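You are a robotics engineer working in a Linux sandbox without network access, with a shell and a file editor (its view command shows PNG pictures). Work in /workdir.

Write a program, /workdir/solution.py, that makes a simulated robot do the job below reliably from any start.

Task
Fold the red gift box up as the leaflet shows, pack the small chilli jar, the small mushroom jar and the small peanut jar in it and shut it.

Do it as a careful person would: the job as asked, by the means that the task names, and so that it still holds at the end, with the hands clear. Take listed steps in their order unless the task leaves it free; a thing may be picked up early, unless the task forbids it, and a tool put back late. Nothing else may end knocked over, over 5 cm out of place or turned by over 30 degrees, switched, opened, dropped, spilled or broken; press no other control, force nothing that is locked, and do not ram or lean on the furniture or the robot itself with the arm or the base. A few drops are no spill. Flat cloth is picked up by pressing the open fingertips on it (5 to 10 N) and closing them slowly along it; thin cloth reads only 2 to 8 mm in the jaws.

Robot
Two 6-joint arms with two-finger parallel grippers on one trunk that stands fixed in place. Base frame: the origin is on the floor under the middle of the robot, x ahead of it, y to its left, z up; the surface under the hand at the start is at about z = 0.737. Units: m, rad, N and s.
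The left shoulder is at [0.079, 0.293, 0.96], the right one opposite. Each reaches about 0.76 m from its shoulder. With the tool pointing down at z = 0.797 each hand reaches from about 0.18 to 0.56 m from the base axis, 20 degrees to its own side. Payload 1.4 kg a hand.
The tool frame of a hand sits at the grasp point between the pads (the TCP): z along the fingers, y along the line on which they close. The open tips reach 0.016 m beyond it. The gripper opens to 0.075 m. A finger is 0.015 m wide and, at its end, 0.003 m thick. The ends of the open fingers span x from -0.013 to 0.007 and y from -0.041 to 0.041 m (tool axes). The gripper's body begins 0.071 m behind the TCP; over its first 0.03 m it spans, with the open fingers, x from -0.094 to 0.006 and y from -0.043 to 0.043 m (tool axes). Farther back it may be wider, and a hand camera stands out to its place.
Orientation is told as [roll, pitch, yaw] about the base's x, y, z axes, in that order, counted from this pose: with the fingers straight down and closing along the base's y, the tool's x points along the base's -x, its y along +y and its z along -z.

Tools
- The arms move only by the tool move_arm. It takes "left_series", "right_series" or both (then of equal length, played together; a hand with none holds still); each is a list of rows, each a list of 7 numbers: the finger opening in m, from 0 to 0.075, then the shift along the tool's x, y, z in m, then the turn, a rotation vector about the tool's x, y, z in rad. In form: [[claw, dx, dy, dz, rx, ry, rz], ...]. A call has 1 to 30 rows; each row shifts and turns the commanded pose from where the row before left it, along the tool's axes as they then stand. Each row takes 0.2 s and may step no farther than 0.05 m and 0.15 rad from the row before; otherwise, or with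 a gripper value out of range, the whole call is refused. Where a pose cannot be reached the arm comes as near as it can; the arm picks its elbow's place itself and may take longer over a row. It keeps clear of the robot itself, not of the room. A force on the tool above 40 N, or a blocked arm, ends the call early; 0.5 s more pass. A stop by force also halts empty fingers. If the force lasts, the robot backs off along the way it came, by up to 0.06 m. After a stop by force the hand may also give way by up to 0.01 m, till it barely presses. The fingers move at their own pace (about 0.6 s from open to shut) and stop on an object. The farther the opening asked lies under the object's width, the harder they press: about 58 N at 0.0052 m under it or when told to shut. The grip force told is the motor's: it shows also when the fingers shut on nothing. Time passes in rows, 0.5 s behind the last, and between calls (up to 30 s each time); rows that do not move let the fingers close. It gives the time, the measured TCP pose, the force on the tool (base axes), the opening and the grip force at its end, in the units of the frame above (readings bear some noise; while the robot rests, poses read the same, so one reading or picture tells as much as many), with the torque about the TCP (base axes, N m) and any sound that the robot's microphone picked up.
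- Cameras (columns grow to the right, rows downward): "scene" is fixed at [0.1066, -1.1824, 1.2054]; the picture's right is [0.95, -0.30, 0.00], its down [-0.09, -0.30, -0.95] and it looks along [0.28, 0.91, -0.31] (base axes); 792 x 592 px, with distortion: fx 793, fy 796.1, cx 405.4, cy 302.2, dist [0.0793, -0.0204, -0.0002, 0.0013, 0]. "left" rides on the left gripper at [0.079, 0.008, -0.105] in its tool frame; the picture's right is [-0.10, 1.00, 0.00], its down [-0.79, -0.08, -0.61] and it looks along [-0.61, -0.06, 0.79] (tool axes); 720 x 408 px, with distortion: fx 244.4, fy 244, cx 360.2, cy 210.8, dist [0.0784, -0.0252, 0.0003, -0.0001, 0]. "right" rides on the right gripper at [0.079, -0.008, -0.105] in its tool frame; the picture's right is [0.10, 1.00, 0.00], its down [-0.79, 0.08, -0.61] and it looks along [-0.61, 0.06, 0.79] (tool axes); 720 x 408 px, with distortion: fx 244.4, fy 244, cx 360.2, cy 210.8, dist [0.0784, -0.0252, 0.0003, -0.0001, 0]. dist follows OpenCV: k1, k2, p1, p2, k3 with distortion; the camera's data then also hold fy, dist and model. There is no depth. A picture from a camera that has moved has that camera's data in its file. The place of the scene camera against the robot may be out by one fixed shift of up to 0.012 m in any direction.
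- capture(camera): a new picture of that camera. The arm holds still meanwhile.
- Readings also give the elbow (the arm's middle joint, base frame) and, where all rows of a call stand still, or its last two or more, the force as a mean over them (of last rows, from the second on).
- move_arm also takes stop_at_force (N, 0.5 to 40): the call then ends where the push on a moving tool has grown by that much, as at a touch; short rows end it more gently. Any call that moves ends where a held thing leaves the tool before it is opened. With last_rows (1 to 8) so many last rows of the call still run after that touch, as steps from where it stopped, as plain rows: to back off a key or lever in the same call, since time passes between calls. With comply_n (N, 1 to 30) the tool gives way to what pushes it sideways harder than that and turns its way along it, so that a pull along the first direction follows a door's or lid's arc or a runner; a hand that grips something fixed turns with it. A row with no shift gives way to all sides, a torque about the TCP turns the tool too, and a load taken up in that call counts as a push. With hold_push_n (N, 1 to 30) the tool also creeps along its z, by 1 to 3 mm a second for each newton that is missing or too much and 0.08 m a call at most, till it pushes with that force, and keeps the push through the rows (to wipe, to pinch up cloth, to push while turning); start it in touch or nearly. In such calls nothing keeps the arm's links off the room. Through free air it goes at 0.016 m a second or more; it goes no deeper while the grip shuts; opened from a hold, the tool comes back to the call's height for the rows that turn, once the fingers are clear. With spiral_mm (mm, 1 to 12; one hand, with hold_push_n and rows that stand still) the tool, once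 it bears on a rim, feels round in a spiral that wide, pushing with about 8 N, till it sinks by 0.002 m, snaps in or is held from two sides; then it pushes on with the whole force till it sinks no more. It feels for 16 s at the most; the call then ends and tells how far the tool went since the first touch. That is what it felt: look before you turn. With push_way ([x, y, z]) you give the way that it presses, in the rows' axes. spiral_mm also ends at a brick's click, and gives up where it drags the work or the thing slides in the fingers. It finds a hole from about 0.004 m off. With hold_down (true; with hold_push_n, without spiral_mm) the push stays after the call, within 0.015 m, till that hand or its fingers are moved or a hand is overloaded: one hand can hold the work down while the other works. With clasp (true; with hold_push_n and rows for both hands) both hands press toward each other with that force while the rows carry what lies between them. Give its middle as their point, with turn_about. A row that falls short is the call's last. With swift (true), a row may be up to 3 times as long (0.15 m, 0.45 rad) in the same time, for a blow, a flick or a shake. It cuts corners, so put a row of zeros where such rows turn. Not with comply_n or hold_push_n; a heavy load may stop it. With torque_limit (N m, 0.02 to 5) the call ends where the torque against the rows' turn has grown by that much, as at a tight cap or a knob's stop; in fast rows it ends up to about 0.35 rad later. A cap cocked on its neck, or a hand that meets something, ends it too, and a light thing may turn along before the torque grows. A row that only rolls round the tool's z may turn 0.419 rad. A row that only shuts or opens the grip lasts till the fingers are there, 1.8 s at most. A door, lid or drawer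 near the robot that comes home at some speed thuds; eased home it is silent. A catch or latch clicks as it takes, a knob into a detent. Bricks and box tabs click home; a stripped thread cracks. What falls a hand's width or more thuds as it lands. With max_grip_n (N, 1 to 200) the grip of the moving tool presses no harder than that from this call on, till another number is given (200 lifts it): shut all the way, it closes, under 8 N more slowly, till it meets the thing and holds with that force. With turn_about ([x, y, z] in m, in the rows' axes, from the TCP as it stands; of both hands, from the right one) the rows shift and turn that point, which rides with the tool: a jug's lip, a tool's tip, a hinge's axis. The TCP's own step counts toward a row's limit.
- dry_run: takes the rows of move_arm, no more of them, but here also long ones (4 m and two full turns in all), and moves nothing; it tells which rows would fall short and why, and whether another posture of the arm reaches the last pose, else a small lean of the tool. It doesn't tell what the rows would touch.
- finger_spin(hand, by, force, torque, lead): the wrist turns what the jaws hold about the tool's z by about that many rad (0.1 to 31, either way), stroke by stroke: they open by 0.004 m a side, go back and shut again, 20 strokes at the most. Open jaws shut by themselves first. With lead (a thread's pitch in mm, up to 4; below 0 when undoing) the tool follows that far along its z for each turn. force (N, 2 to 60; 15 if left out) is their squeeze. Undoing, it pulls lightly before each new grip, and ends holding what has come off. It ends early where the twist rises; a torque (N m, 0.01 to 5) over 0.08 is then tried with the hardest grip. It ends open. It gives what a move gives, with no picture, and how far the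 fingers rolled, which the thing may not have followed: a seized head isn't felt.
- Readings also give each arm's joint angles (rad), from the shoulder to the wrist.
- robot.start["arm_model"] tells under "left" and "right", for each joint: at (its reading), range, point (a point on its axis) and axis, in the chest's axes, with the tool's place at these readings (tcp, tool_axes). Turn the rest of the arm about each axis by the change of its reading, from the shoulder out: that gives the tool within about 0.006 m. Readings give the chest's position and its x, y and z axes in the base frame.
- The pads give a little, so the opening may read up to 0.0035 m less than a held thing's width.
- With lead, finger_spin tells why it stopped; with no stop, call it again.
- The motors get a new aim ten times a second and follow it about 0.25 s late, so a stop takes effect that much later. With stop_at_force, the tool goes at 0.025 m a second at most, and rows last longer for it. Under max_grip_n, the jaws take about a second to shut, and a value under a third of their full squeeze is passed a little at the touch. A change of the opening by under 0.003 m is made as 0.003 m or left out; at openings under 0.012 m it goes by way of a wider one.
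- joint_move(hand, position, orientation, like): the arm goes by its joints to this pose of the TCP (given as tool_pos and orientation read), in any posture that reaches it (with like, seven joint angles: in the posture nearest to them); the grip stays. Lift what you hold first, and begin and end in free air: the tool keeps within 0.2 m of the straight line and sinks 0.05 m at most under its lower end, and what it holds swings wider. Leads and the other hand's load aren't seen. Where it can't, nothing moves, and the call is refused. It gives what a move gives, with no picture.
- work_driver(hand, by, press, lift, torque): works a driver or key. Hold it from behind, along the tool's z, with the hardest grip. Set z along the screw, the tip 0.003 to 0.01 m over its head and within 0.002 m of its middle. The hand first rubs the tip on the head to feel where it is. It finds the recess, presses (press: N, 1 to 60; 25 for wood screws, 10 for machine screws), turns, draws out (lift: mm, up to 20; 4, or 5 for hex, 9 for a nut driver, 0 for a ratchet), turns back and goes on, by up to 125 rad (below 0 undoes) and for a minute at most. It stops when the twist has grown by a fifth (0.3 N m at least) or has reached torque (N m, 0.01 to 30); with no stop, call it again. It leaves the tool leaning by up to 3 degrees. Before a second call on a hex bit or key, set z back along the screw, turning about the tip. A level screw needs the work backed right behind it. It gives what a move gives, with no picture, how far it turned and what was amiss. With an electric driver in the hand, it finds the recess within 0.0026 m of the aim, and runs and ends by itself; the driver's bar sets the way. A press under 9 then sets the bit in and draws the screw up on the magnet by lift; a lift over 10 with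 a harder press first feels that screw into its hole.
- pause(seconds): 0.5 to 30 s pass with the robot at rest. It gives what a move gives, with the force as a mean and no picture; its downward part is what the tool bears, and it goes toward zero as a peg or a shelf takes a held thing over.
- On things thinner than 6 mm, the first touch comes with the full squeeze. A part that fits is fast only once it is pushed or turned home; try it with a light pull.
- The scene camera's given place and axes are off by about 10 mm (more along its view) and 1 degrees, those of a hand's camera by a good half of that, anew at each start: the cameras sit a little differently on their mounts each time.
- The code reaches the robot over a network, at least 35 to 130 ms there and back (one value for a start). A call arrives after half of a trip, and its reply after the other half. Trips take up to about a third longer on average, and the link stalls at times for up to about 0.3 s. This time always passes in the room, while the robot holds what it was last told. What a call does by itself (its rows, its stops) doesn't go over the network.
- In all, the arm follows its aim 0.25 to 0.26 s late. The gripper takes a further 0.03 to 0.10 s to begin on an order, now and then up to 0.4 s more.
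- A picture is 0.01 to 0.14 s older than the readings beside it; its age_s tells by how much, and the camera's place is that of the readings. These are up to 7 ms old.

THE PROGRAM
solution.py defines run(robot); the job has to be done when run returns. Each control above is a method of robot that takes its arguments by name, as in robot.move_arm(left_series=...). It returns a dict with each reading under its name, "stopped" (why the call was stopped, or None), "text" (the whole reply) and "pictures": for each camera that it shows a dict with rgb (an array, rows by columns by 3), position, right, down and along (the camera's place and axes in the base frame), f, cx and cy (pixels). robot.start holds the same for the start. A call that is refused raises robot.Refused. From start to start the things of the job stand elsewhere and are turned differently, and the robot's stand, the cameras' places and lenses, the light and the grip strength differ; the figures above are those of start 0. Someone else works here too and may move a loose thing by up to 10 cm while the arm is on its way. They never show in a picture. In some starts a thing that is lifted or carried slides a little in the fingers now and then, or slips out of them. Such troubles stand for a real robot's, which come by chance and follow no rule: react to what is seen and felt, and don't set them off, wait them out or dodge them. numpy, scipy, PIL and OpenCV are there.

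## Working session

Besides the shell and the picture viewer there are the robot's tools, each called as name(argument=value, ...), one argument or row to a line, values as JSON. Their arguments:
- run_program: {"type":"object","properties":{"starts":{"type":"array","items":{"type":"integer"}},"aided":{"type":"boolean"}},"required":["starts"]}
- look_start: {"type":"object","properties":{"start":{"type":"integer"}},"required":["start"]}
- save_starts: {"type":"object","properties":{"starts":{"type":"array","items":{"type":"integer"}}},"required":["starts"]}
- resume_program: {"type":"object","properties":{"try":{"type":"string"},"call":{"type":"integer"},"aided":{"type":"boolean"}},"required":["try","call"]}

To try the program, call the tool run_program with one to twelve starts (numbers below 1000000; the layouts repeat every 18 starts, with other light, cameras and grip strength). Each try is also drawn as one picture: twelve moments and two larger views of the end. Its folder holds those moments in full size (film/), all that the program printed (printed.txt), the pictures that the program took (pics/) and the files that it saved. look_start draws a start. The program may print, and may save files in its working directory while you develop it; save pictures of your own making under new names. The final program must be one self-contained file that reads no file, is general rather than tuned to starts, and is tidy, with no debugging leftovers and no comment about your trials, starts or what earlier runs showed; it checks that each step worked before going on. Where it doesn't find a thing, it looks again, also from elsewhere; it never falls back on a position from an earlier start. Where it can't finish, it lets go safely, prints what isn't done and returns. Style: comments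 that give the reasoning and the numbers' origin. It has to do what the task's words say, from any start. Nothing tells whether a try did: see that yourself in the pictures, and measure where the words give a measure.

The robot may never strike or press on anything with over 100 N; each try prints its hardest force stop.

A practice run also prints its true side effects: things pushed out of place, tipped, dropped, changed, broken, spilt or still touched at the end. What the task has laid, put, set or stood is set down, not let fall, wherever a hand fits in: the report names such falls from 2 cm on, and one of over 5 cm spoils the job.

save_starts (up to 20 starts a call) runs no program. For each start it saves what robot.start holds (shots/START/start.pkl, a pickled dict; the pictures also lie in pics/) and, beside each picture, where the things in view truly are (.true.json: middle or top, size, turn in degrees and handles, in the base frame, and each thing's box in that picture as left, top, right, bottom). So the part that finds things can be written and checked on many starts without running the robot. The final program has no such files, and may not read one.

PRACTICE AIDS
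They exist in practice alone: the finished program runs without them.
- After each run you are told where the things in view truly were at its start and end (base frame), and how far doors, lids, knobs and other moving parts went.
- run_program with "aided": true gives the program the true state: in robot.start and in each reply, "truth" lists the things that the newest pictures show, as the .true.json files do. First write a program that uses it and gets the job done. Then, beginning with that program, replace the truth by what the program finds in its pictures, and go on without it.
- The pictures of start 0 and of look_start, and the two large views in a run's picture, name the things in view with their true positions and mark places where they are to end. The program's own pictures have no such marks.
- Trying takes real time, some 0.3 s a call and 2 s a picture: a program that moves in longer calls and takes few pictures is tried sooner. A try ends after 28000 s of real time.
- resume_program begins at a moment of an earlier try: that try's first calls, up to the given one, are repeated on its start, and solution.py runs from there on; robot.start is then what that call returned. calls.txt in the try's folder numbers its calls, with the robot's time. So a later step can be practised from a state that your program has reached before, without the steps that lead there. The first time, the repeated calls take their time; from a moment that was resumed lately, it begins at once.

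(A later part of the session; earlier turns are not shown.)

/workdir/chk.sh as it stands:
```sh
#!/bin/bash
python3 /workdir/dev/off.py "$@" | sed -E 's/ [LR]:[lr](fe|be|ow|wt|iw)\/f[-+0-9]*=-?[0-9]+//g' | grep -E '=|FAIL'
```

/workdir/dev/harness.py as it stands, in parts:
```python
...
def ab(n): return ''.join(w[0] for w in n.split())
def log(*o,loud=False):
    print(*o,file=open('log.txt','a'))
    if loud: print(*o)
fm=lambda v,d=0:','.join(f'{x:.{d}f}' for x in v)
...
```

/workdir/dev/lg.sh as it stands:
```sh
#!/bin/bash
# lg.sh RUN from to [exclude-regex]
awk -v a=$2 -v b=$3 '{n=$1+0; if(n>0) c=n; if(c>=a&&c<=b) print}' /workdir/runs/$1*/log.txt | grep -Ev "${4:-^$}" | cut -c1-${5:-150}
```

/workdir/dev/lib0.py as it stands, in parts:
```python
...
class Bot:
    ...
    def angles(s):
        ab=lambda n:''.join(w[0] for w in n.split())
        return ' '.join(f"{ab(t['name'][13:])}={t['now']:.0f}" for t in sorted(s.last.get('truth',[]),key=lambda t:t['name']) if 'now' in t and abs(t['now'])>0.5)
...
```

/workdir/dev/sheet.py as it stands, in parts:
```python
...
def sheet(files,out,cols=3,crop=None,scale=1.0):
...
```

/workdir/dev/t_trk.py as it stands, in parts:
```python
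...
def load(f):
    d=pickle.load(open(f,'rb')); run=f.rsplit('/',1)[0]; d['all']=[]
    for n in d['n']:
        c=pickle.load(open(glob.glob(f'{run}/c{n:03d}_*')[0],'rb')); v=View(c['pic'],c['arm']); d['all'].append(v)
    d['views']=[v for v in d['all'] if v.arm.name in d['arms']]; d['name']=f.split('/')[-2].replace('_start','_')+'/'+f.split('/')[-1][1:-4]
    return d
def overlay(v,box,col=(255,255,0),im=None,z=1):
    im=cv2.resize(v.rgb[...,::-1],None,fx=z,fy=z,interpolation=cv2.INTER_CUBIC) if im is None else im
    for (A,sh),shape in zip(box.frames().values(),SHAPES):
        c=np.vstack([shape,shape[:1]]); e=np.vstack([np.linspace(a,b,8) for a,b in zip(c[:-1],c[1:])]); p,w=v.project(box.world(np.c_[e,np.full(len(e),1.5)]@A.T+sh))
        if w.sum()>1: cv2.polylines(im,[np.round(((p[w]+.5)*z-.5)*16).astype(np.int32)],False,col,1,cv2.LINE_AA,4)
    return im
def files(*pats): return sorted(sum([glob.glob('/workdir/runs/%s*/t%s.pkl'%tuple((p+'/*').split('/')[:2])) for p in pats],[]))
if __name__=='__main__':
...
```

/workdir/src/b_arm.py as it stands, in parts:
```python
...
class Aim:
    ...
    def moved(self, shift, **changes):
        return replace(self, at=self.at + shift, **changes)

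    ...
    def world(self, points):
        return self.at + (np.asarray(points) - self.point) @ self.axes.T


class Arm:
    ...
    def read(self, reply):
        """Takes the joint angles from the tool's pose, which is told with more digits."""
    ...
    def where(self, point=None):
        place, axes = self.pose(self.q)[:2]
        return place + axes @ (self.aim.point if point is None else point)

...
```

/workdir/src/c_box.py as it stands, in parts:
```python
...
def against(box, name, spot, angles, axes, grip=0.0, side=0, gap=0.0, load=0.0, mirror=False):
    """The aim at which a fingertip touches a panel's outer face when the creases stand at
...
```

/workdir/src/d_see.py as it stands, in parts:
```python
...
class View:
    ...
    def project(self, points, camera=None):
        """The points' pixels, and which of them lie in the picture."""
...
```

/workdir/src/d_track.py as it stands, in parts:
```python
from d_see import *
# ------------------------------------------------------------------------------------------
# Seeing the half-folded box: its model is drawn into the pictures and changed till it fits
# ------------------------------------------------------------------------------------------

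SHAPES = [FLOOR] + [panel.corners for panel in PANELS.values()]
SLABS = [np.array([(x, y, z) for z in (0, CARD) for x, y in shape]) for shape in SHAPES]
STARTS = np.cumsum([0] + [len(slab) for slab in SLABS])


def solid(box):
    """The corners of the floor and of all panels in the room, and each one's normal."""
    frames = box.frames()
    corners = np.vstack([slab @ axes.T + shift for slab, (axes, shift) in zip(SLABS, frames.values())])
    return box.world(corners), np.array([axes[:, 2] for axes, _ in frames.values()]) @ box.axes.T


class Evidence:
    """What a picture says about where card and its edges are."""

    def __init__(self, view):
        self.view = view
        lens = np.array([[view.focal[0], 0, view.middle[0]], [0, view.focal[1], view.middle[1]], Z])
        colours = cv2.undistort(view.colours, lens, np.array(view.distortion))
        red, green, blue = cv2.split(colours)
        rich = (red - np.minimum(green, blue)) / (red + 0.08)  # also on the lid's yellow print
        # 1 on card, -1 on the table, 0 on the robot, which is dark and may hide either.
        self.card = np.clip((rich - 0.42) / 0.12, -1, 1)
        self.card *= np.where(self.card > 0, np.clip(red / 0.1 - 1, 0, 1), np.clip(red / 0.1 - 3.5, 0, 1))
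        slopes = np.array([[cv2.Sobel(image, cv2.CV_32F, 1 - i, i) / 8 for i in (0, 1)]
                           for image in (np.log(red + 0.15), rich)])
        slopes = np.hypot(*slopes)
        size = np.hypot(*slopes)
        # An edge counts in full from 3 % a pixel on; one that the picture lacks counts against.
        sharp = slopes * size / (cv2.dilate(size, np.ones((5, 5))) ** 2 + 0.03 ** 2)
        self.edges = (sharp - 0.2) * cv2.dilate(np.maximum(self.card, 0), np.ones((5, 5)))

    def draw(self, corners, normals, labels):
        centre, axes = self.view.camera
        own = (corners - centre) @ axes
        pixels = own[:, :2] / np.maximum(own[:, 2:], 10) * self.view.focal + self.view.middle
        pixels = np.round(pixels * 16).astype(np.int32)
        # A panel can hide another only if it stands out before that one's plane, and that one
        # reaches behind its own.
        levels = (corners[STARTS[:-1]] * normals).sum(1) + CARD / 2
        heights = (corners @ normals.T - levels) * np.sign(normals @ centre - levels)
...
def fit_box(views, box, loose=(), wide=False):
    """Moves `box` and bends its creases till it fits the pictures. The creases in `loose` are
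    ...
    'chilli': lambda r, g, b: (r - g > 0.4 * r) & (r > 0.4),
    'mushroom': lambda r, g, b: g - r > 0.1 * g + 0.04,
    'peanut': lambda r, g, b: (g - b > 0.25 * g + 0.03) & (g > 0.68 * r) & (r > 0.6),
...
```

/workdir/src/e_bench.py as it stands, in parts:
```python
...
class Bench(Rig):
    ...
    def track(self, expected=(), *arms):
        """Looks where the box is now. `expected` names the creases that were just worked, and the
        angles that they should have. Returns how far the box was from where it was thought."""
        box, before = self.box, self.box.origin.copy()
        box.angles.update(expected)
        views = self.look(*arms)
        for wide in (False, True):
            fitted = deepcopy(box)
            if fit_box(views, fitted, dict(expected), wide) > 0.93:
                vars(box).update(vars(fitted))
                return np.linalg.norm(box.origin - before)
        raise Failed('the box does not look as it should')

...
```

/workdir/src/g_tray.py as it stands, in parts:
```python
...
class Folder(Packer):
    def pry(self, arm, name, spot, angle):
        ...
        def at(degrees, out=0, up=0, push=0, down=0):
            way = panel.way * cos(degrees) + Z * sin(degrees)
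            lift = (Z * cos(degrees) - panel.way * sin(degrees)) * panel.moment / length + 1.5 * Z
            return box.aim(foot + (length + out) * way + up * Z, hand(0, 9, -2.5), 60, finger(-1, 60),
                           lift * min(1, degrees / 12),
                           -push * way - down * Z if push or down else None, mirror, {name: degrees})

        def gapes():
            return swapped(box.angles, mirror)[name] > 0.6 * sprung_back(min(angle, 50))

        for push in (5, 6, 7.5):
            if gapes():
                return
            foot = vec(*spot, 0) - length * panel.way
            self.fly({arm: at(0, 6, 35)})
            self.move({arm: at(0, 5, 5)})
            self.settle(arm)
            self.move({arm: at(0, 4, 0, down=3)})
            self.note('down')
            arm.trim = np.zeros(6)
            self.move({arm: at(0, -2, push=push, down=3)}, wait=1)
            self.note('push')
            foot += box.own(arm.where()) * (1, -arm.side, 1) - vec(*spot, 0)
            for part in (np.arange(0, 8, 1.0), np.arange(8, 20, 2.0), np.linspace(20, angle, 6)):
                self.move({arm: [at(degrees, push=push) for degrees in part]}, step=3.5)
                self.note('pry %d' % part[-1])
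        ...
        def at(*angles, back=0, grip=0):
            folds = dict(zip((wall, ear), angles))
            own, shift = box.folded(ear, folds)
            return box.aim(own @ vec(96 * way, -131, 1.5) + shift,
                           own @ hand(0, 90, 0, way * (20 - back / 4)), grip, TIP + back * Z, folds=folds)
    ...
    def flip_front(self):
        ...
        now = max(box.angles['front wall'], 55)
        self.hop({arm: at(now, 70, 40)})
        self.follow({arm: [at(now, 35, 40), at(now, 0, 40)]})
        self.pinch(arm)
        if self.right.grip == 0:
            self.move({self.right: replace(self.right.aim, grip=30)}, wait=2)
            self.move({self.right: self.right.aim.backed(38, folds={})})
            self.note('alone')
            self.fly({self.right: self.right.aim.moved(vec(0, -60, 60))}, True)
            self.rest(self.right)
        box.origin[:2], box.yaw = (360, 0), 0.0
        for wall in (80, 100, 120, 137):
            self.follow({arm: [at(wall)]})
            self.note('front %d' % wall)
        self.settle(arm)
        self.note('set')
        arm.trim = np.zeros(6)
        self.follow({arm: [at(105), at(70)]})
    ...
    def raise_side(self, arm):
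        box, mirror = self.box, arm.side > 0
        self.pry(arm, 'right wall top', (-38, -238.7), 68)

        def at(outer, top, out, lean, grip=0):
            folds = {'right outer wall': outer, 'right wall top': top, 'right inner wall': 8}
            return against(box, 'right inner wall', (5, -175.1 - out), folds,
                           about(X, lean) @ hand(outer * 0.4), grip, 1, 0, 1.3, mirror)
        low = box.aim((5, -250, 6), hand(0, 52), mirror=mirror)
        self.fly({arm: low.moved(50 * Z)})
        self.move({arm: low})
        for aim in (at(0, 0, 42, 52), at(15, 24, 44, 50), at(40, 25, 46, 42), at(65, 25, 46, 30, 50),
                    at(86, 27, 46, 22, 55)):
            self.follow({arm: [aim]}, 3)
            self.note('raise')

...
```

```bash
cd /workdir
python3 - <<'E'
p='src/g_tray.py'; s=open(p).read()
s=s.replace("(-38, -238.7), 68)","(-38, -242.5), 68)")
s=s.replace("at(0, 6, 35)","at(0, 7, 35)").replace("at(0, 5, 5)","at(0, 6, 5)").replace("at(0, 4, 0, down=3)","at(0, 5.5, 0, down=3)")
s=s.replace("            self.fly({self.right: self.right.aim.moved(vec(0, -60, 60))}, True)\n","")
open(p,'w').write(s)
p='src/d_track.py'; s=open(p).read()
s=s.replace("g - r > 0.1 * g + 0.04","g - r > 0.04 * g + 0.01")
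open(p,'w').write(s)
E
./chk.sh "raise_front" X=420 bw=66 rbe=10 far=12 | cut -c1-160
cat > dev/t_ev.py <<'E'
from t_trk import *
import d_track,collections,multiprocessing as mp
def one(f):
    d=load(f); t=d['true']; b=deepcopy(d['box']); t0=time.process_time(); q=fit_box(d['views'],b,d['loose']); e={}
    if t:
        e=dict(zip(('x','y','yaw'),np.r_[(b.origin-t.origin)[:2],b.yaw-t.yaw]))
        e.update({ab(n):b.angles[n]-t.angles[n] for n in PANELS if t.angles[n] is not None and n not in b.locked and (b.angles[n] or abs(t.angles[n])>3)})
    return d['name'],''.join(a[0] for a in d['arms']),e,q,time.process_time()-t0
if __name__=='__main__':
    cv2.setNumThreads(1)
    for a in sys.argv[1:]:
        if '=' in a: exec(a,vars(d_track))
    R=mp.get_context('fork').Pool(2).map(one,files(*[a for a in sys.argv[1:] if '=' not in a])); E=collections.defaultdict(list); bad=[]
    for n,a,e,q,t in R:
        for k,v in e.items(): E[k+a if k in('x','y','yaw') else k if len(k)<3 else k[1:]].append(v)
        b={k:round(v) for k,v in e.items() if abs(v)>dict(x=3.5,y=3.5,yaw=1.5,fw=4,bw=4,l=4).get(k,8)}
        if b: bad.append(f"{n}{a}:"+','.join(f'{k}{v:+d}' for k,v in b.items())+f' q{q:.2f}')
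    print(*[f'{k} {np.median(v):+.1f}/{np.percentile(np.abs(v),90):.1f}' for k,v in sorted(E.items())],sep=' | '); print(len(bad),'/',len(R),*bad[:getattr(d_track,'SHOW',12)],sep='  '); print('q',*[f'{r[0]}:{r[3]:.2f}' for r in sorted(R,key=lambda r:r[3])[:5]],'t %.2f'%np.mean([r[4] for r in R]))
E
cd dev; time python3 t_ev.py 079 080
```

```text
lift_by_ear:67  L:fw/f--1=0
lift_by_ear:67  L:fw/f-3=-1
pry:37 {'rfe': 0} R:fw/f+-13=12
lift_by_ear:78 {'fw': 58, 'rfe': 48} R:rbe/rail=5
flip_front:149 {'fw': 80} L:fw/f25=-2
flip_front:149 {'fw': 137} L:liw/cam=8 L:l/rail=8 L:llw/rail=3
flip_front:154 {'fw': 105} L:liw/cam=9
be +1.8/9.9 | bw +0.2/2.1 | fe +0.0/9.1 | fw +2.7/11.3 | iw -5.7/18.0 | l -1.6/2.7 | lw +0.1/5.9 | ow +37.6/37.6 | wt +1.1/3.8 | xl -1.0/3.4 | xlr -1.0/2.5 | xr +0.5/2.3 | yawl -0.1/1.1 | yawlr +0.0/0.4 | yawr -0.3/0.7 | yl -1.8/3.2 | ylr -0.6/2.2 | yr +0.6/1.3
21  /  80  079_12/320l:rfe-9 q0.99  079_12/337r:fw-15,lbe+10 q0.98  079_12/352r:lbe+10 q0.99  079_12/364r:lbe+17 q0.99  079_12/389lr:x-8,yaw-2,lfe-78,lbe+11,rfe-30,row+38,riw-21,rlw+24 q0.96  080_0/317lr:lfe-9 q0.98  080_0/330l:rbe+10 q0.98  080_0/348r:lbe+9 q0.99  080_0/360r:lbe+10 q0.98  080_0/372r:lbe+12 q0.98  080_0/398l:fw+13,lbe-9 q0.95  080_0/411l:fw+12 q0.96
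q 080_0/398:0.95 079_12/389:0.96 080_0/411:0.96 080_0/424:0.97 080_0/437:0.97 t 0.25
real	0m11.571s
user	0m20.046s
sys	0m0.602s
```

```bash
cd /workdir && cp src/d_track.py old/d_track_v1.py && python3 - <<'E'
p='src/d_track.py'; s=open(p).read()
a=s.index('SHAPES = '); b=s.index('# ------------------------------------------------------------------------------------------\n# Seeing the jars')
s=s[:a]+'''SHAPES = [FLOOR] + [panel.corners for panel in PANELS.values()]
SHEETS = [np.c_[shape, np.full(len(shape), CARD / 2)] for shape in SHAPES]
STARTS = np.cumsum([0] + [len(shape) for shape in SHAPES])
EDGE, SHADE, FIRM, FLAT, THIN = 4, 4, 3, 0.2, 0.03


def solid(box):
    """The corners of the floor and of all panels in the room, and each one's normal."""
    frames = box.frames().values()
    corners = np.vstack([sheet @ axes.T + shift for sheet, (axes, shift) in zip(SHEETS, frames)])
    return box.world(corners), np.array([axes[:, 2] for axes, _ in frames]) @ box.axes.T


class Evidence:
    """What a picture says about where card and its edges are."""

    def __init__(self, view):
        self.view = view
        lens = np.array([[view.focal[0], 0, view.middle[0]], [0, view.focal[1], view.middle[1]], Z])
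        red, green, blue = cv2.split(cv2.undistort(view.colours, lens, np.array(view.distortion)))
        rich = (red - np.minimum(green, blue)) / (red + 0.08)  # also on the lid's yellow print
        # 1 on card, -1 on the table, 0 on the robot, which is dark and may hide either.
        card = np.clip((rich - 0.42) / 0.12, -1, 1)
        self.card = card * np.clip(red / 0.1 - np.where(card > 0, 1, 3.5), 0, 1).astype(np.float32)
        self.shade = np.log(red + 0.15)
        slopes = np.hypot(*[[cv2.filter2D(image, -1, kernel, anchor=(1, 1))
                             for kernel in (np.outer((1, 2, 1), (-1, 1)) / 4, np.outer((-1, 1), (1, 2, 1)) / 4)]
                            for image in (self.shade, rich)])
        size = np.hypot(*slopes)
        # An edge counts in full from 3 % a pixel on; one that the picture lacks counts against.
        sharp = slopes * size / (cv2.dilate(size, np.ones((5, 5))) ** 2 + THIN ** 2)
        self.edges = (sharp - FLAT) * cv2.dilate(np.maximum(self.card, 0), np.ones((5, 5)))

    def draw(self, corners, normals, labels):
        centre, axes = self.view.camera
        levels = (corners[STARTS[:-1]] * normals).sum(1)
        facing = np.sign(normals @ centre - levels)
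        own = (corners + np.repeat(normals * facing[:, None], np.diff(STARTS), 0) * CARD / 2 - centre) @ axes
        pixels = own[:, :2] / np.maximum(own[:, 2:], 10) * self.view.focal + self.view.middle
        pixels = np.round(pixels * 16).astype(np.int32)
        # A panel can hide another only if it stands out before that one's plane, and that one
        # reaches behind its own.
        heights = (corners @ normals.T - levels) * facing
        hides = ((np.maximum.reduceat(heights, STARTS[:-1]) > 1)
                 & (np.minimum.reduceat(heights, STARTS[:-1]) < -1).T)
        image, left = np.zeros(self.card.shape, np.uint8), np.ones(len(SHAPES))
        for _ in SHAPES:
            i = np.argmin(hides @ left - 99 * left)
            left[i] = 0
            cv2.fillPoly(image, [pixels[STARTS[i]:STARTS[i + 1]]], labels[i], shift=4)
        return image

    def support(self, image):
        """In pixels: the drawing is to lie on card, its lines on edges, and each of its panels
        on one even shade."""
        x, y, wide, high = cv2.boundingRect(image)
        part = slice(max(y - 1, 0) & ~1, y + high + 2), slice(max(x - 1, 0) & ~1, x + wide + 2)
        image, card, shade, across, down = (a[part] for a in (image, self.card, self.shade, *self.edges))

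        def total(values, where):
            return cv2.mean(values, where.view(np.uint8))[0] * np.count_nonzero(where)
        lines = total(across[:, 1:], image[:, 1:] != image[:, :-1]) + total(down[1:], image[1:] != image[:-1])
        labels, shade = (image[::2, ::2] * (card[::2, ::2] > 0.5)).ravel().astype(int), shade[::2, ::2].ravel()
        count, first, second = (np.bincount(labels, weights)[1:] for weights in (None, shade, shade ** 2))
        return total(card, image > 0) + EDGE * lines - 4 * SHADE * (second - first ** 2 / (count + 1e-9)).sum()

    def misfit(self, image):
        """How many pixels just inside and outside the drawing's outline are wrong, and of how many."""
        rim, halo = (cv2.morphologyEx(image, operation, np.ones((size, size))) > 0
                     for operation, size in ((cv2.MORPH_ERODE, 5), (cv2.MORPH_DILATE, 5)))
        core, wide = (cv2.morphologyEx(image, operation, np.ones((size, size))) > 0
                     for operation, size in ((cv2.MORPH_ERODE, 9), (cv2.MORPH_DILATE, 9)))
        votes = np.r_[self.card[rim & ~core], -self.card[wide & ~halo]]
        return (votes < -0.5).sum(), (np.abs(votes) > 0.5).sum()


def fit_box(views, box, loose=(), wide=False):
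    """Moves `box` and bends its creases till it fits the pictures. The creases in `loose` are
    tried at all angles, those that are folded near theirs; with `wide` it is sought all round.

    Returns the share of its outline that does not fit."""
    pictures = [Evidence(view) for view in views]
    names = [name for name in PANELS if (name in loose or box.angles[name]) and name not in box.locked]
    labels = {None: 1}  # panels that lie in one plane are drawn as one
    for name, panel in PANELS.items():
        labels[name] = len(labels) + 1 if name in names or name in box.locked else labels[panel.parent]
    expected = np.r_[box.origin[:2], box.yaw, [box.angles[name] for name in names]]
    firmness = np.r_[0, 0, 0, [0.3 if name in loose else FIRM for name in names]]

    def drawings(values):
        box.origin[:2], box.yaw = values[:2], values[2]
        box.angles.update(zip(names, values[3:]))
        shape = solid(box)
        return [(picture, picture.draw(*shape, list(labels.values()))) for picture in pictures]

    def rated(values):
        # What the pictures leave open stays as it was expected.
        support = sum(picture.support(image) for picture, image in drawings(values))
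        return support - 50 * firmness @ np.log1p((values - expected) ** 2 / 50), values.tolist()

    def best_of(changes):
        return max([best] + [rated(best[1] + change) for change in changes])

    ways = dict(zip(['x', 'y', 'yaw'] + names, np.eye(len(expected))))
    shifts = [ways['x'] / 2, ways['y'] / 2, ways['yaw'] / 4]
    bends = [ways[name] for name in names]
    bends += [ways[PANELS[name].parent] - 1.5 * ways[name] for name in names
              if PANELS[name].parent in names and PANELS[name].way @ PANELS[PANELS[name].parent].way]
    best = rated(expected)
    if wide:
        best = best_of(x * ways['x'] + y * ways['y'] + yaw * ways['yaw'] for yaw in range(-36, 37, 12)
                       for x in range(-125, 126, 25) for y in range(-125, 126, 25))
    for size, moves in [(24, shifts), (8, shifts)] + [(size, shifts + bends) for size in (9, 4, 2, 1)]:
        for name in names if size in (9, 4) else ():
            if name in loose:
                best = best_of((angle - ways[name] @ best[1]) * ways[name] for angle in range(-8, 97, 4))
        for _ in range(8):
            before = best[0]
            for move in moves:
                best = best_of((size * move, -size * move))
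            if best[0] < before + 10:
                break
    wrong, counted = np.sum([picture.misfit(image) for picture, image in drawings(best[1])], 0)
    return (wrong + 20) / (counted + 20)


'''+s[b:]
open(p,'w').write(s)
E
cd dev; sed -i "s/sorted(R,key=lambda r:r\[3\])/sorted(R,key=lambda r:-r[3])/" t_ev.py; for o in "SHADE=4" "SHADE=0" "SHADE=10"; do echo $o; python3 t_ev.py 079 080 $o; done
```

```text
SHADE=4
be -0.8/2.8 | bw +0.0/2.3 | fe -1.0/3.9 | fw +1.1/7.6 | iw -5.7/19.2 | l +0.9/4.0 | lw -0.9/3.4 | ow -2.4/2.4 | wt +10.8/20.5 | xl -0.1/2.9 | xlr -0.6/1.8 | xr +0.6/1.9 | yawl +0.3/1.1 | yawlr +0.0/0.3 | yawr -0.5/0.8 | yl +0.3/8.3 | ylr -0.2/1.3 | yr -0.4/2.5
15  /  80  079_12/337r:x+4,yaw-2 q0.09  079_12/389lr:rwt+23,riw-23 q0.01  080_0/348r:fw+7 q0.01  080_0/360r:fw+7 q0.02  080_0/398l:fw+14 q0.01  080_0/411l:x-4,fw+6 q0.11  080_0/424l:y+8 q0.09  080_0/437l:y+12 q0.11  080_2/062lr:x-4 q0.01  080_2/191r:y-4 q0.03  080_2/366l:fw+8 q0.02  080_2/378l:y+6,fw+8 q0.05
q 080_0/411:0.11 080_0/437:0.11 079_12/337:0.09 080_0/424:0.09 080_2/390:0.09 t 0.28
SHADE=0
be -0.2/3.0 | bw -0.1/1.9 | fe -1.0/3.8 | fw +0.2/7.0 | iw -5.7/22.3 | l -0.1/2.5 | lw -1.8/6.0 | ow -1.4/1.4 | wt +13.1/24.6 | xl -0.6/3.3 | xlr -0.5/1.6 | xr +0.1/1.7 | yawl -0.1/1.1 | yawlr +0.0/0.3 | yawr -0.5/0.8 | yl -0.8/3.6 | ylr -0.2/1.1 | yr -0.1/2.5
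14  /  80  079_12/337r:x+5,yaw-2,fw-18,lfe-8 q0.05  079_12/389lr:rwt+27,riw-26,rlw-16 q0.01  080_0/348r:fw-5 q0.01  080_0/360r:y-10 q0.10  080_0/398l:x-4,yaw-2 q0.13  080_0/411l:y+4,fw-6 q0.03  080_0/424l:y+8,fw+8 q0.16  080_0/437l:fw-4 q0.07  080_2/062lr:x-4 q0.01  080_2/191r:y-4 q0.03  080_2/326r:fw-5,lfe-11,lbe-10 q0.04  080_2/378l:y+4,fw+8 q0.03
q 080_0/424:0.16 080_0/398:0.13 080_0/360:0.10 080_0/437:0.07 080_0/083:0.06 t 0.28
SHADE=10
be +0.0/3.1 | bw +0.5/2.1 | fe -0.5/5.1 | fw +1.5/7.6 | iw -5.7/18.0 | l -0.4/2.4 | lw -0.8/2.3 | ow -4.4/4.4 | wt -4.2/6.7 | xl +0.8/3.3 | xlr -0.5/1.6 | xr +0.6/1.7 | yawl +0.4/1.0 | yawlr +0.0/0.3 | yawr -0.3/0.7 | yl +0.6/10.6 | ylr -0.2/1.2 | yr -0.9/3.8
16  /  80  079_12/337r:y-4 q0.05  079_12/389lr:riw-21 q0.03  080_0/348r:fw+7,lfe+22 q0.01  080_0/360r:fw+7 q0.02  080_0/372r:fw+7 q0.02  080_0/398l:fw+10 q0.06  080_0/411l:y+12 q0.11  080_0/424l:y+7 q0.09  080_0/437l:y+11 q0.09  080_2/062lr:x-4 q0.01  080_2/191r:y-4 q0.03  080_2/340r:y-4 q0.03
q 080_2/390:0.12 080_0/411:0.11 080_2/401:0.10 080_0/437:0.09 080_0/424:0.09 t 0.27
```

```bash
cd /workdir && cat > dev/t_sh.py <<'E'
from t_trk import *
import d_track
ims=[]
for a in sys.argv[1:]:
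    if '=' in a: exec(a,vars(d_track))
for f in files(*[a for a in sys.argv[1:] if '=' not in a]):
    d=load(f); b=deepcopy(d['box']); q=fit_box(d['views'],b,d['loose']); t=d['true']
    print(d['name'],'%.2f'%q,t and fm((b.origin-t.origin)[:2]),*[f"{ab(n)}={b.angles[n]:.0f}/{t and t.angles[n]}" for n in PANELS if b.angles[n] and n not in b.locked])
    for v in d['views']:
        p=v.project(solid(b)[0])[0]; c=np.clip((p.min(0)+p.max(0))/2,(150,125),(570,283)).astype(int)*2
        ims.append(overlay(v,b,z=2)[c[1]-250:c[1]+250,c[0]-300:c[0]+300])
common.sheet(ims,'/workdir/out/a.png',cols=3)
E
cd dev; python3 t_sh.py 080_start0/372 080_start0/398 080_start2/340
```

```text
080_0/372 0.02 2,1 fw=87/86.2 bw=85/84.4 lfe=94/90.4 lbe=93/89.9 rfe=78/None rbe=89/None rwt=24/None
080_0/398 0.01 2,-1 fw=100/86.2 bw=86/86.1 lfe=87/None lbe=92/89.1
080_2/340 0.03 1,-1 fw=91/89.2 bw=85/84.7 lfe=92/91.7 lbe=92/90.9 rfe=90/None rbe=89/None rwt=24/None
```

View /workdir/out/a.png

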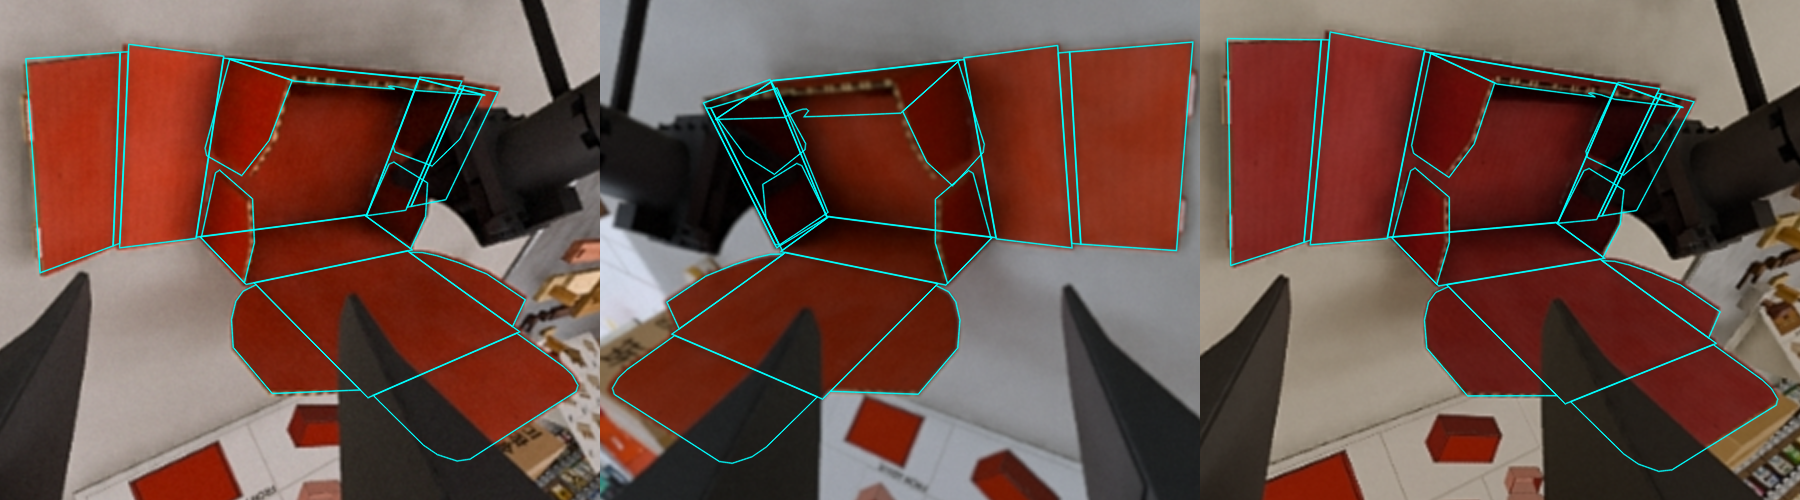

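```bash
cd /workdir && python3 - <<'E'
p='src/d_track.py'; s=open(p).read()
a=s.index('EDGE, SHADE'); b=s.index('def solid')
s=s[:a]+'EDGE, FIRM, FLAT, THIN = 4, 3, 0.2, 0.03\n\n\n'+s[b:]
s=s.replace("        self.shade = np.log(red + 0.15)\n","").replace("(self.shade, rich)","(np.log(red + 0.15), rich)")
a=s.index('    def support'); b=s.index('# ------------------------------------------------------------------------------------------\n# Seeing the jars')
s=s[:a]+'''    def support(self, image):
        """In pixels: the drawing is to lie on card, and its lines on edges."""
        x, y, wide, high = cv2.boundingRect(image)
        part = slice(max(y - 1, 0), y + high + 2), slice(max(x - 1, 0), x + wide + 2)
        image, card, across, down = (layer[part] for layer in (image, self.card, *self.edges))

        def total(values, where):
            return cv2.mean(values, where.view(np.uint8))[0] * np.count_nonzero(where)
        lines = total(across[:, 1:], image[:, 1:] != image[:, :-1]) + total(down[1:], image[1:] != image[:-1])
        return total(card, image > 0) + EDGE * lines

    def rim_votes(self, image):
        """For the pixels 3 or 4 inside and outside the drawing's outline: 1 if right, -1 if wrong."""
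        core, inner, outer, halo = (change(image, np.ones((size, size))) > 0 for change, size in (
            (cv2.erode, 9), (cv2.erode, 5), (cv2.dilate, 5), (cv2.dilate, 9)))
        return np.r_[self.card[inner & ~core], -self.card[halo & ~outer]]


class Fit:
    """Moves a box and bends its creases till it fits the pictures. The creases in `loose` are
    tried at all angles, those that are folded near theirs."""

    def __init__(self, views, box, loose):
        self.pictures, self.box = [Evidence(view) for view in views], box
        self.names = [name for name in PANELS if (name in loose or box.angles[name]) and name not in box.locked]
        labels = {None: 1}  # panels that lie in one plane are drawn as one
        for name, panel in PANELS.items():
            labels[name] = len(labels) + 1 if name in self.names or name in box.locked else labels[panel.parent]
        self.labels = list(labels.values())
        self.expected = np.r_[box.origin[:2], box.yaw, [box.angles[name] for name in self.names]]
        self.loose = [3 + i for i, name in enumerate(self.names) if name in loose]
        self.firmness = np.r_[0, 0, 0, [15 if name in loose else 50 * FIRM for name in self.names]]

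    def shape(self, values):
        self.box.origin[:2], self.box.yaw = values[:2], values[2]
        self.box.angles.update(zip(self.names, values[3:]))
        return solid(self.box)

    def drawings(self, values):
        shape = self.shape(values)
        return [(picture, picture.draw(*shape, self.labels)) for picture in self.pictures]

    def rated(self, values):
        # What the pictures leave open stays as it was expected.
        support = sum(picture.support(image) for picture, image in self.drawings(values))
        return support - self.firmness @ np.log1p((values - self.expected) ** 2 / 50), list(values)

    def moves(self, values):
        """Changes worth a pixel each: of one value alone, and with the later ones making up for it."""
        def pixels(values):
            corners = self.shape(values)[0]
            return np.ravel([picture.view.project(corners)[0] for picture in self.pictures])
        alone = np.eye(len(values))
        slopes = np.array([pixels(values + change) for change in alone]) - pixels(values)
        moves = np.vstack([alone, np.linalg.cholesky(np.linalg.inv(slopes @ slopes.T + alone)).T])
        return moves / np.maximum(np.abs(moves @ slopes).max(1, keepdims=True), 0.4)

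    def climb(self, best, sizes, count=None):
        """Takes the first `count` moves, in steps of these sizes, for as long as the fit gains."""
        moves = self.moves(best[1])[:count]
        for size in sizes:
            before = -np.inf
            while best[0] > before + 10:
                before = best[0]
                for move in moves * size:
                    best = max(best, self.rated(best[1] + move), self.rated(best[1] - move))
        return best

    def sweep(self, best):
        for i in self.loose:
            best = max(best, *(self.rated(np.r_[best[1][:i], angle, best[1][i + 1:]]) for angle in range(-8, 97, 4)))
        return self.climb(best, (6, 3, 1.5))

    def run(self, wide=False):
        """With `wide` the box is sought all round. Returns the share of its outline that is wrong."""
        starts = [self.rated(self.expected)]
        if wide:
            places = product(range(-125, 126, 25), range(-125, 126, 25), range(-36, 37, 12))
            starts += sorted(self.rated(self.expected + np.r_[place, [0] * len(self.names)]) for place in places)[-3:]
        best = max([self.climb(starts[0], (3, 1.5))] + [self.sweep(self.climb(start, (12, 4), 3)) for start in starts])
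        best = self.climb(self.sweep(best), (1, 0.5))
        votes = np.concatenate([picture.rim_votes(image) for picture, image in self.drawings(best[1])])
        return ((votes < -0.5).sum() + 20) / ((np.abs(votes) > 0.5).sum() + 20)


'''+s[b:]
open(p,'w').write(s)
p='src/e_bench.py'; s=open(p).read()
s=s.replace("if fit_box(views, fitted, dict(expected), wide) > 0.93:","if Fit(views, fitted, dict(expected)).run(wide) < (0.12 if wide else 0.06):")
open(p,'w').write(s)
p='dev/t_trk.py'; s=open(p).read()
s=s.replace("def files(","def fit_box(v,b,l,wide=False): return Fit(v,b,l).run(wide)\ndef files(")
open(p,'w').write(s)
E
cd dev; for o in "SHOW=12" "SHOW=0 EDGE=8" "SHOW=0 EDGE=2" "SHOW=0 FLAT=0.3" "SHOW=0 THIN=0.06"; do echo $o; python3 t_ev.py 079 080 $o; done
```

```text
SHOW=12
be -0.7/3.0 | bw -0.2/1.0 | fe -0.6/3.4 | fw +0.8/4.3 | iw -5.7/7.0 | l -0.0/1.9 | lw -1.3/2.8 | ow -1.7/1.7 | wt +3.8/6.9 | xl +0.2/2.2 | xlr -0.6/1.8 | xr +0.3/1.8 | yawl +0.2/0.5 | yawlr +0.0/0.3 | yawr -0.3/0.5 | yl -1.2/2.0 | ylr -0.1/1.1 | yr -0.3/1.4
7  /  80  079_12/337r:lfe-8 q0.02  079_12/389lr:rlw-18 q0.01  080_0/398l:fw-4 q0.03  080_0/411l:fw-7 q0.03  080_2/062lr:x-4 q0.01  080_2/326r:fw-6,lfe-11,lbe-11 q0.03  080_2/401l:fw+4 q0.01
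q 080_5/196:0.04 080_2/409:0.04 080_0/083:0.04 080_2/164:0.03 080_2/340:0.03 t 0.57
SHOW=0 EDGE=8
be -0.0/3.4 | bw -0.3/1.1 | fe -1.2/3.4 | fw +0.5/5.7 | iw -5.7/5.9 | l -0.3/1.9 | lw -1.6/3.1 | ow -2.2/2.2 | wt +3.7/6.7 | xl -0.2/2.2 | xlr -0.6/2.1 | xr +0.4/1.6 | yawl +0.1/0.7 | yawlr +0.0/0.3 | yawr -0.3/0.5 | yl -0.7/1.9 | ylr -0.1/1.2 | yr -0.1/1.5
6  /  80
q 080_0/398:0.09 080_0/069:0.04 080_5/196:0.04 080_2/409:0.04 080_0/083:0.04 t 0.58
SHOW=0 EDGE=2
be -0.4/3.0 | bw -0.2/1.0 | fe -0.5/3.4 | fw +0.8/2.4 | iw -5.7/11.8 | l +0.9/1.7 | lw -0.8/3.0 | ow -1.3/1.3 | wt +6.2/13.6 | xl +0.5/2.3 | xlr -0.6/2.0 | xr +0.3/1.4 | yawl +0.2/0.4 | yawlr +0.0/0.3 | yawr -0.4/0.7 | yl -0.4/1.7 | ylr -0.0/1.2 | yr +0.0/1.3
5  /  80
q 080_2/409:0.04 080_5/196:0.04 080_2/164:0.04 080_2/326:0.03 080_2/340:0.03 t 0.55
SHOW=0 FLAT=0.3
be -0.8/3.1 | bw -0.2/1.0 | fe -0.5/3.4 | fw +0.7/4.2 | iw -5.7/17.0 | l -0.0/1.9 | lw -1.4/2.6 | ow -1.8/1.8 | wt +9.7/17.5 | xl -0.2/2.3 | xlr -0.6/2.0 | xr +0.3/1.4 | yawl +0.1/0.7 | yawlr +0.0/0.3 | yawr -0.4/0.6 | yl -1.1/1.9 | ylr -0.0/1.2 | yr -0.6/1.4
6  /  80
q 080_0/398:0.08 080_0/437:0.07 080_5/196:0.04 080_2/409:0.04 080_0/069:0.04 t 0.55
SHOW=0 THIN=0.06
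be -0.5/3.1 | bw -0.1/0.7 | fe -0.9/3.5 | fw +0.7/5.3 | iw -5.7/11.4 | l +0.2/2.2 | lw -1.5/2.9 | ow -1.2/1.2 | wt +6.5/13.4 | xl +0.4/1.6 | xlr -0.5/2.0 | xr +0.6/1.8 | yawl +0.2/0.3 | yawlr +0.0/0.3 | yawr -0.4/0.6 | yl -0.5/1.9 | ylr -0.1/1.2 | yr -0.5/1.4
6  /  80
q 080_2/409:0.04 080_5/196:0.04 080_2/326:0.03 080_2/164:0.03 080_0/398:0.03 t 0.56
```

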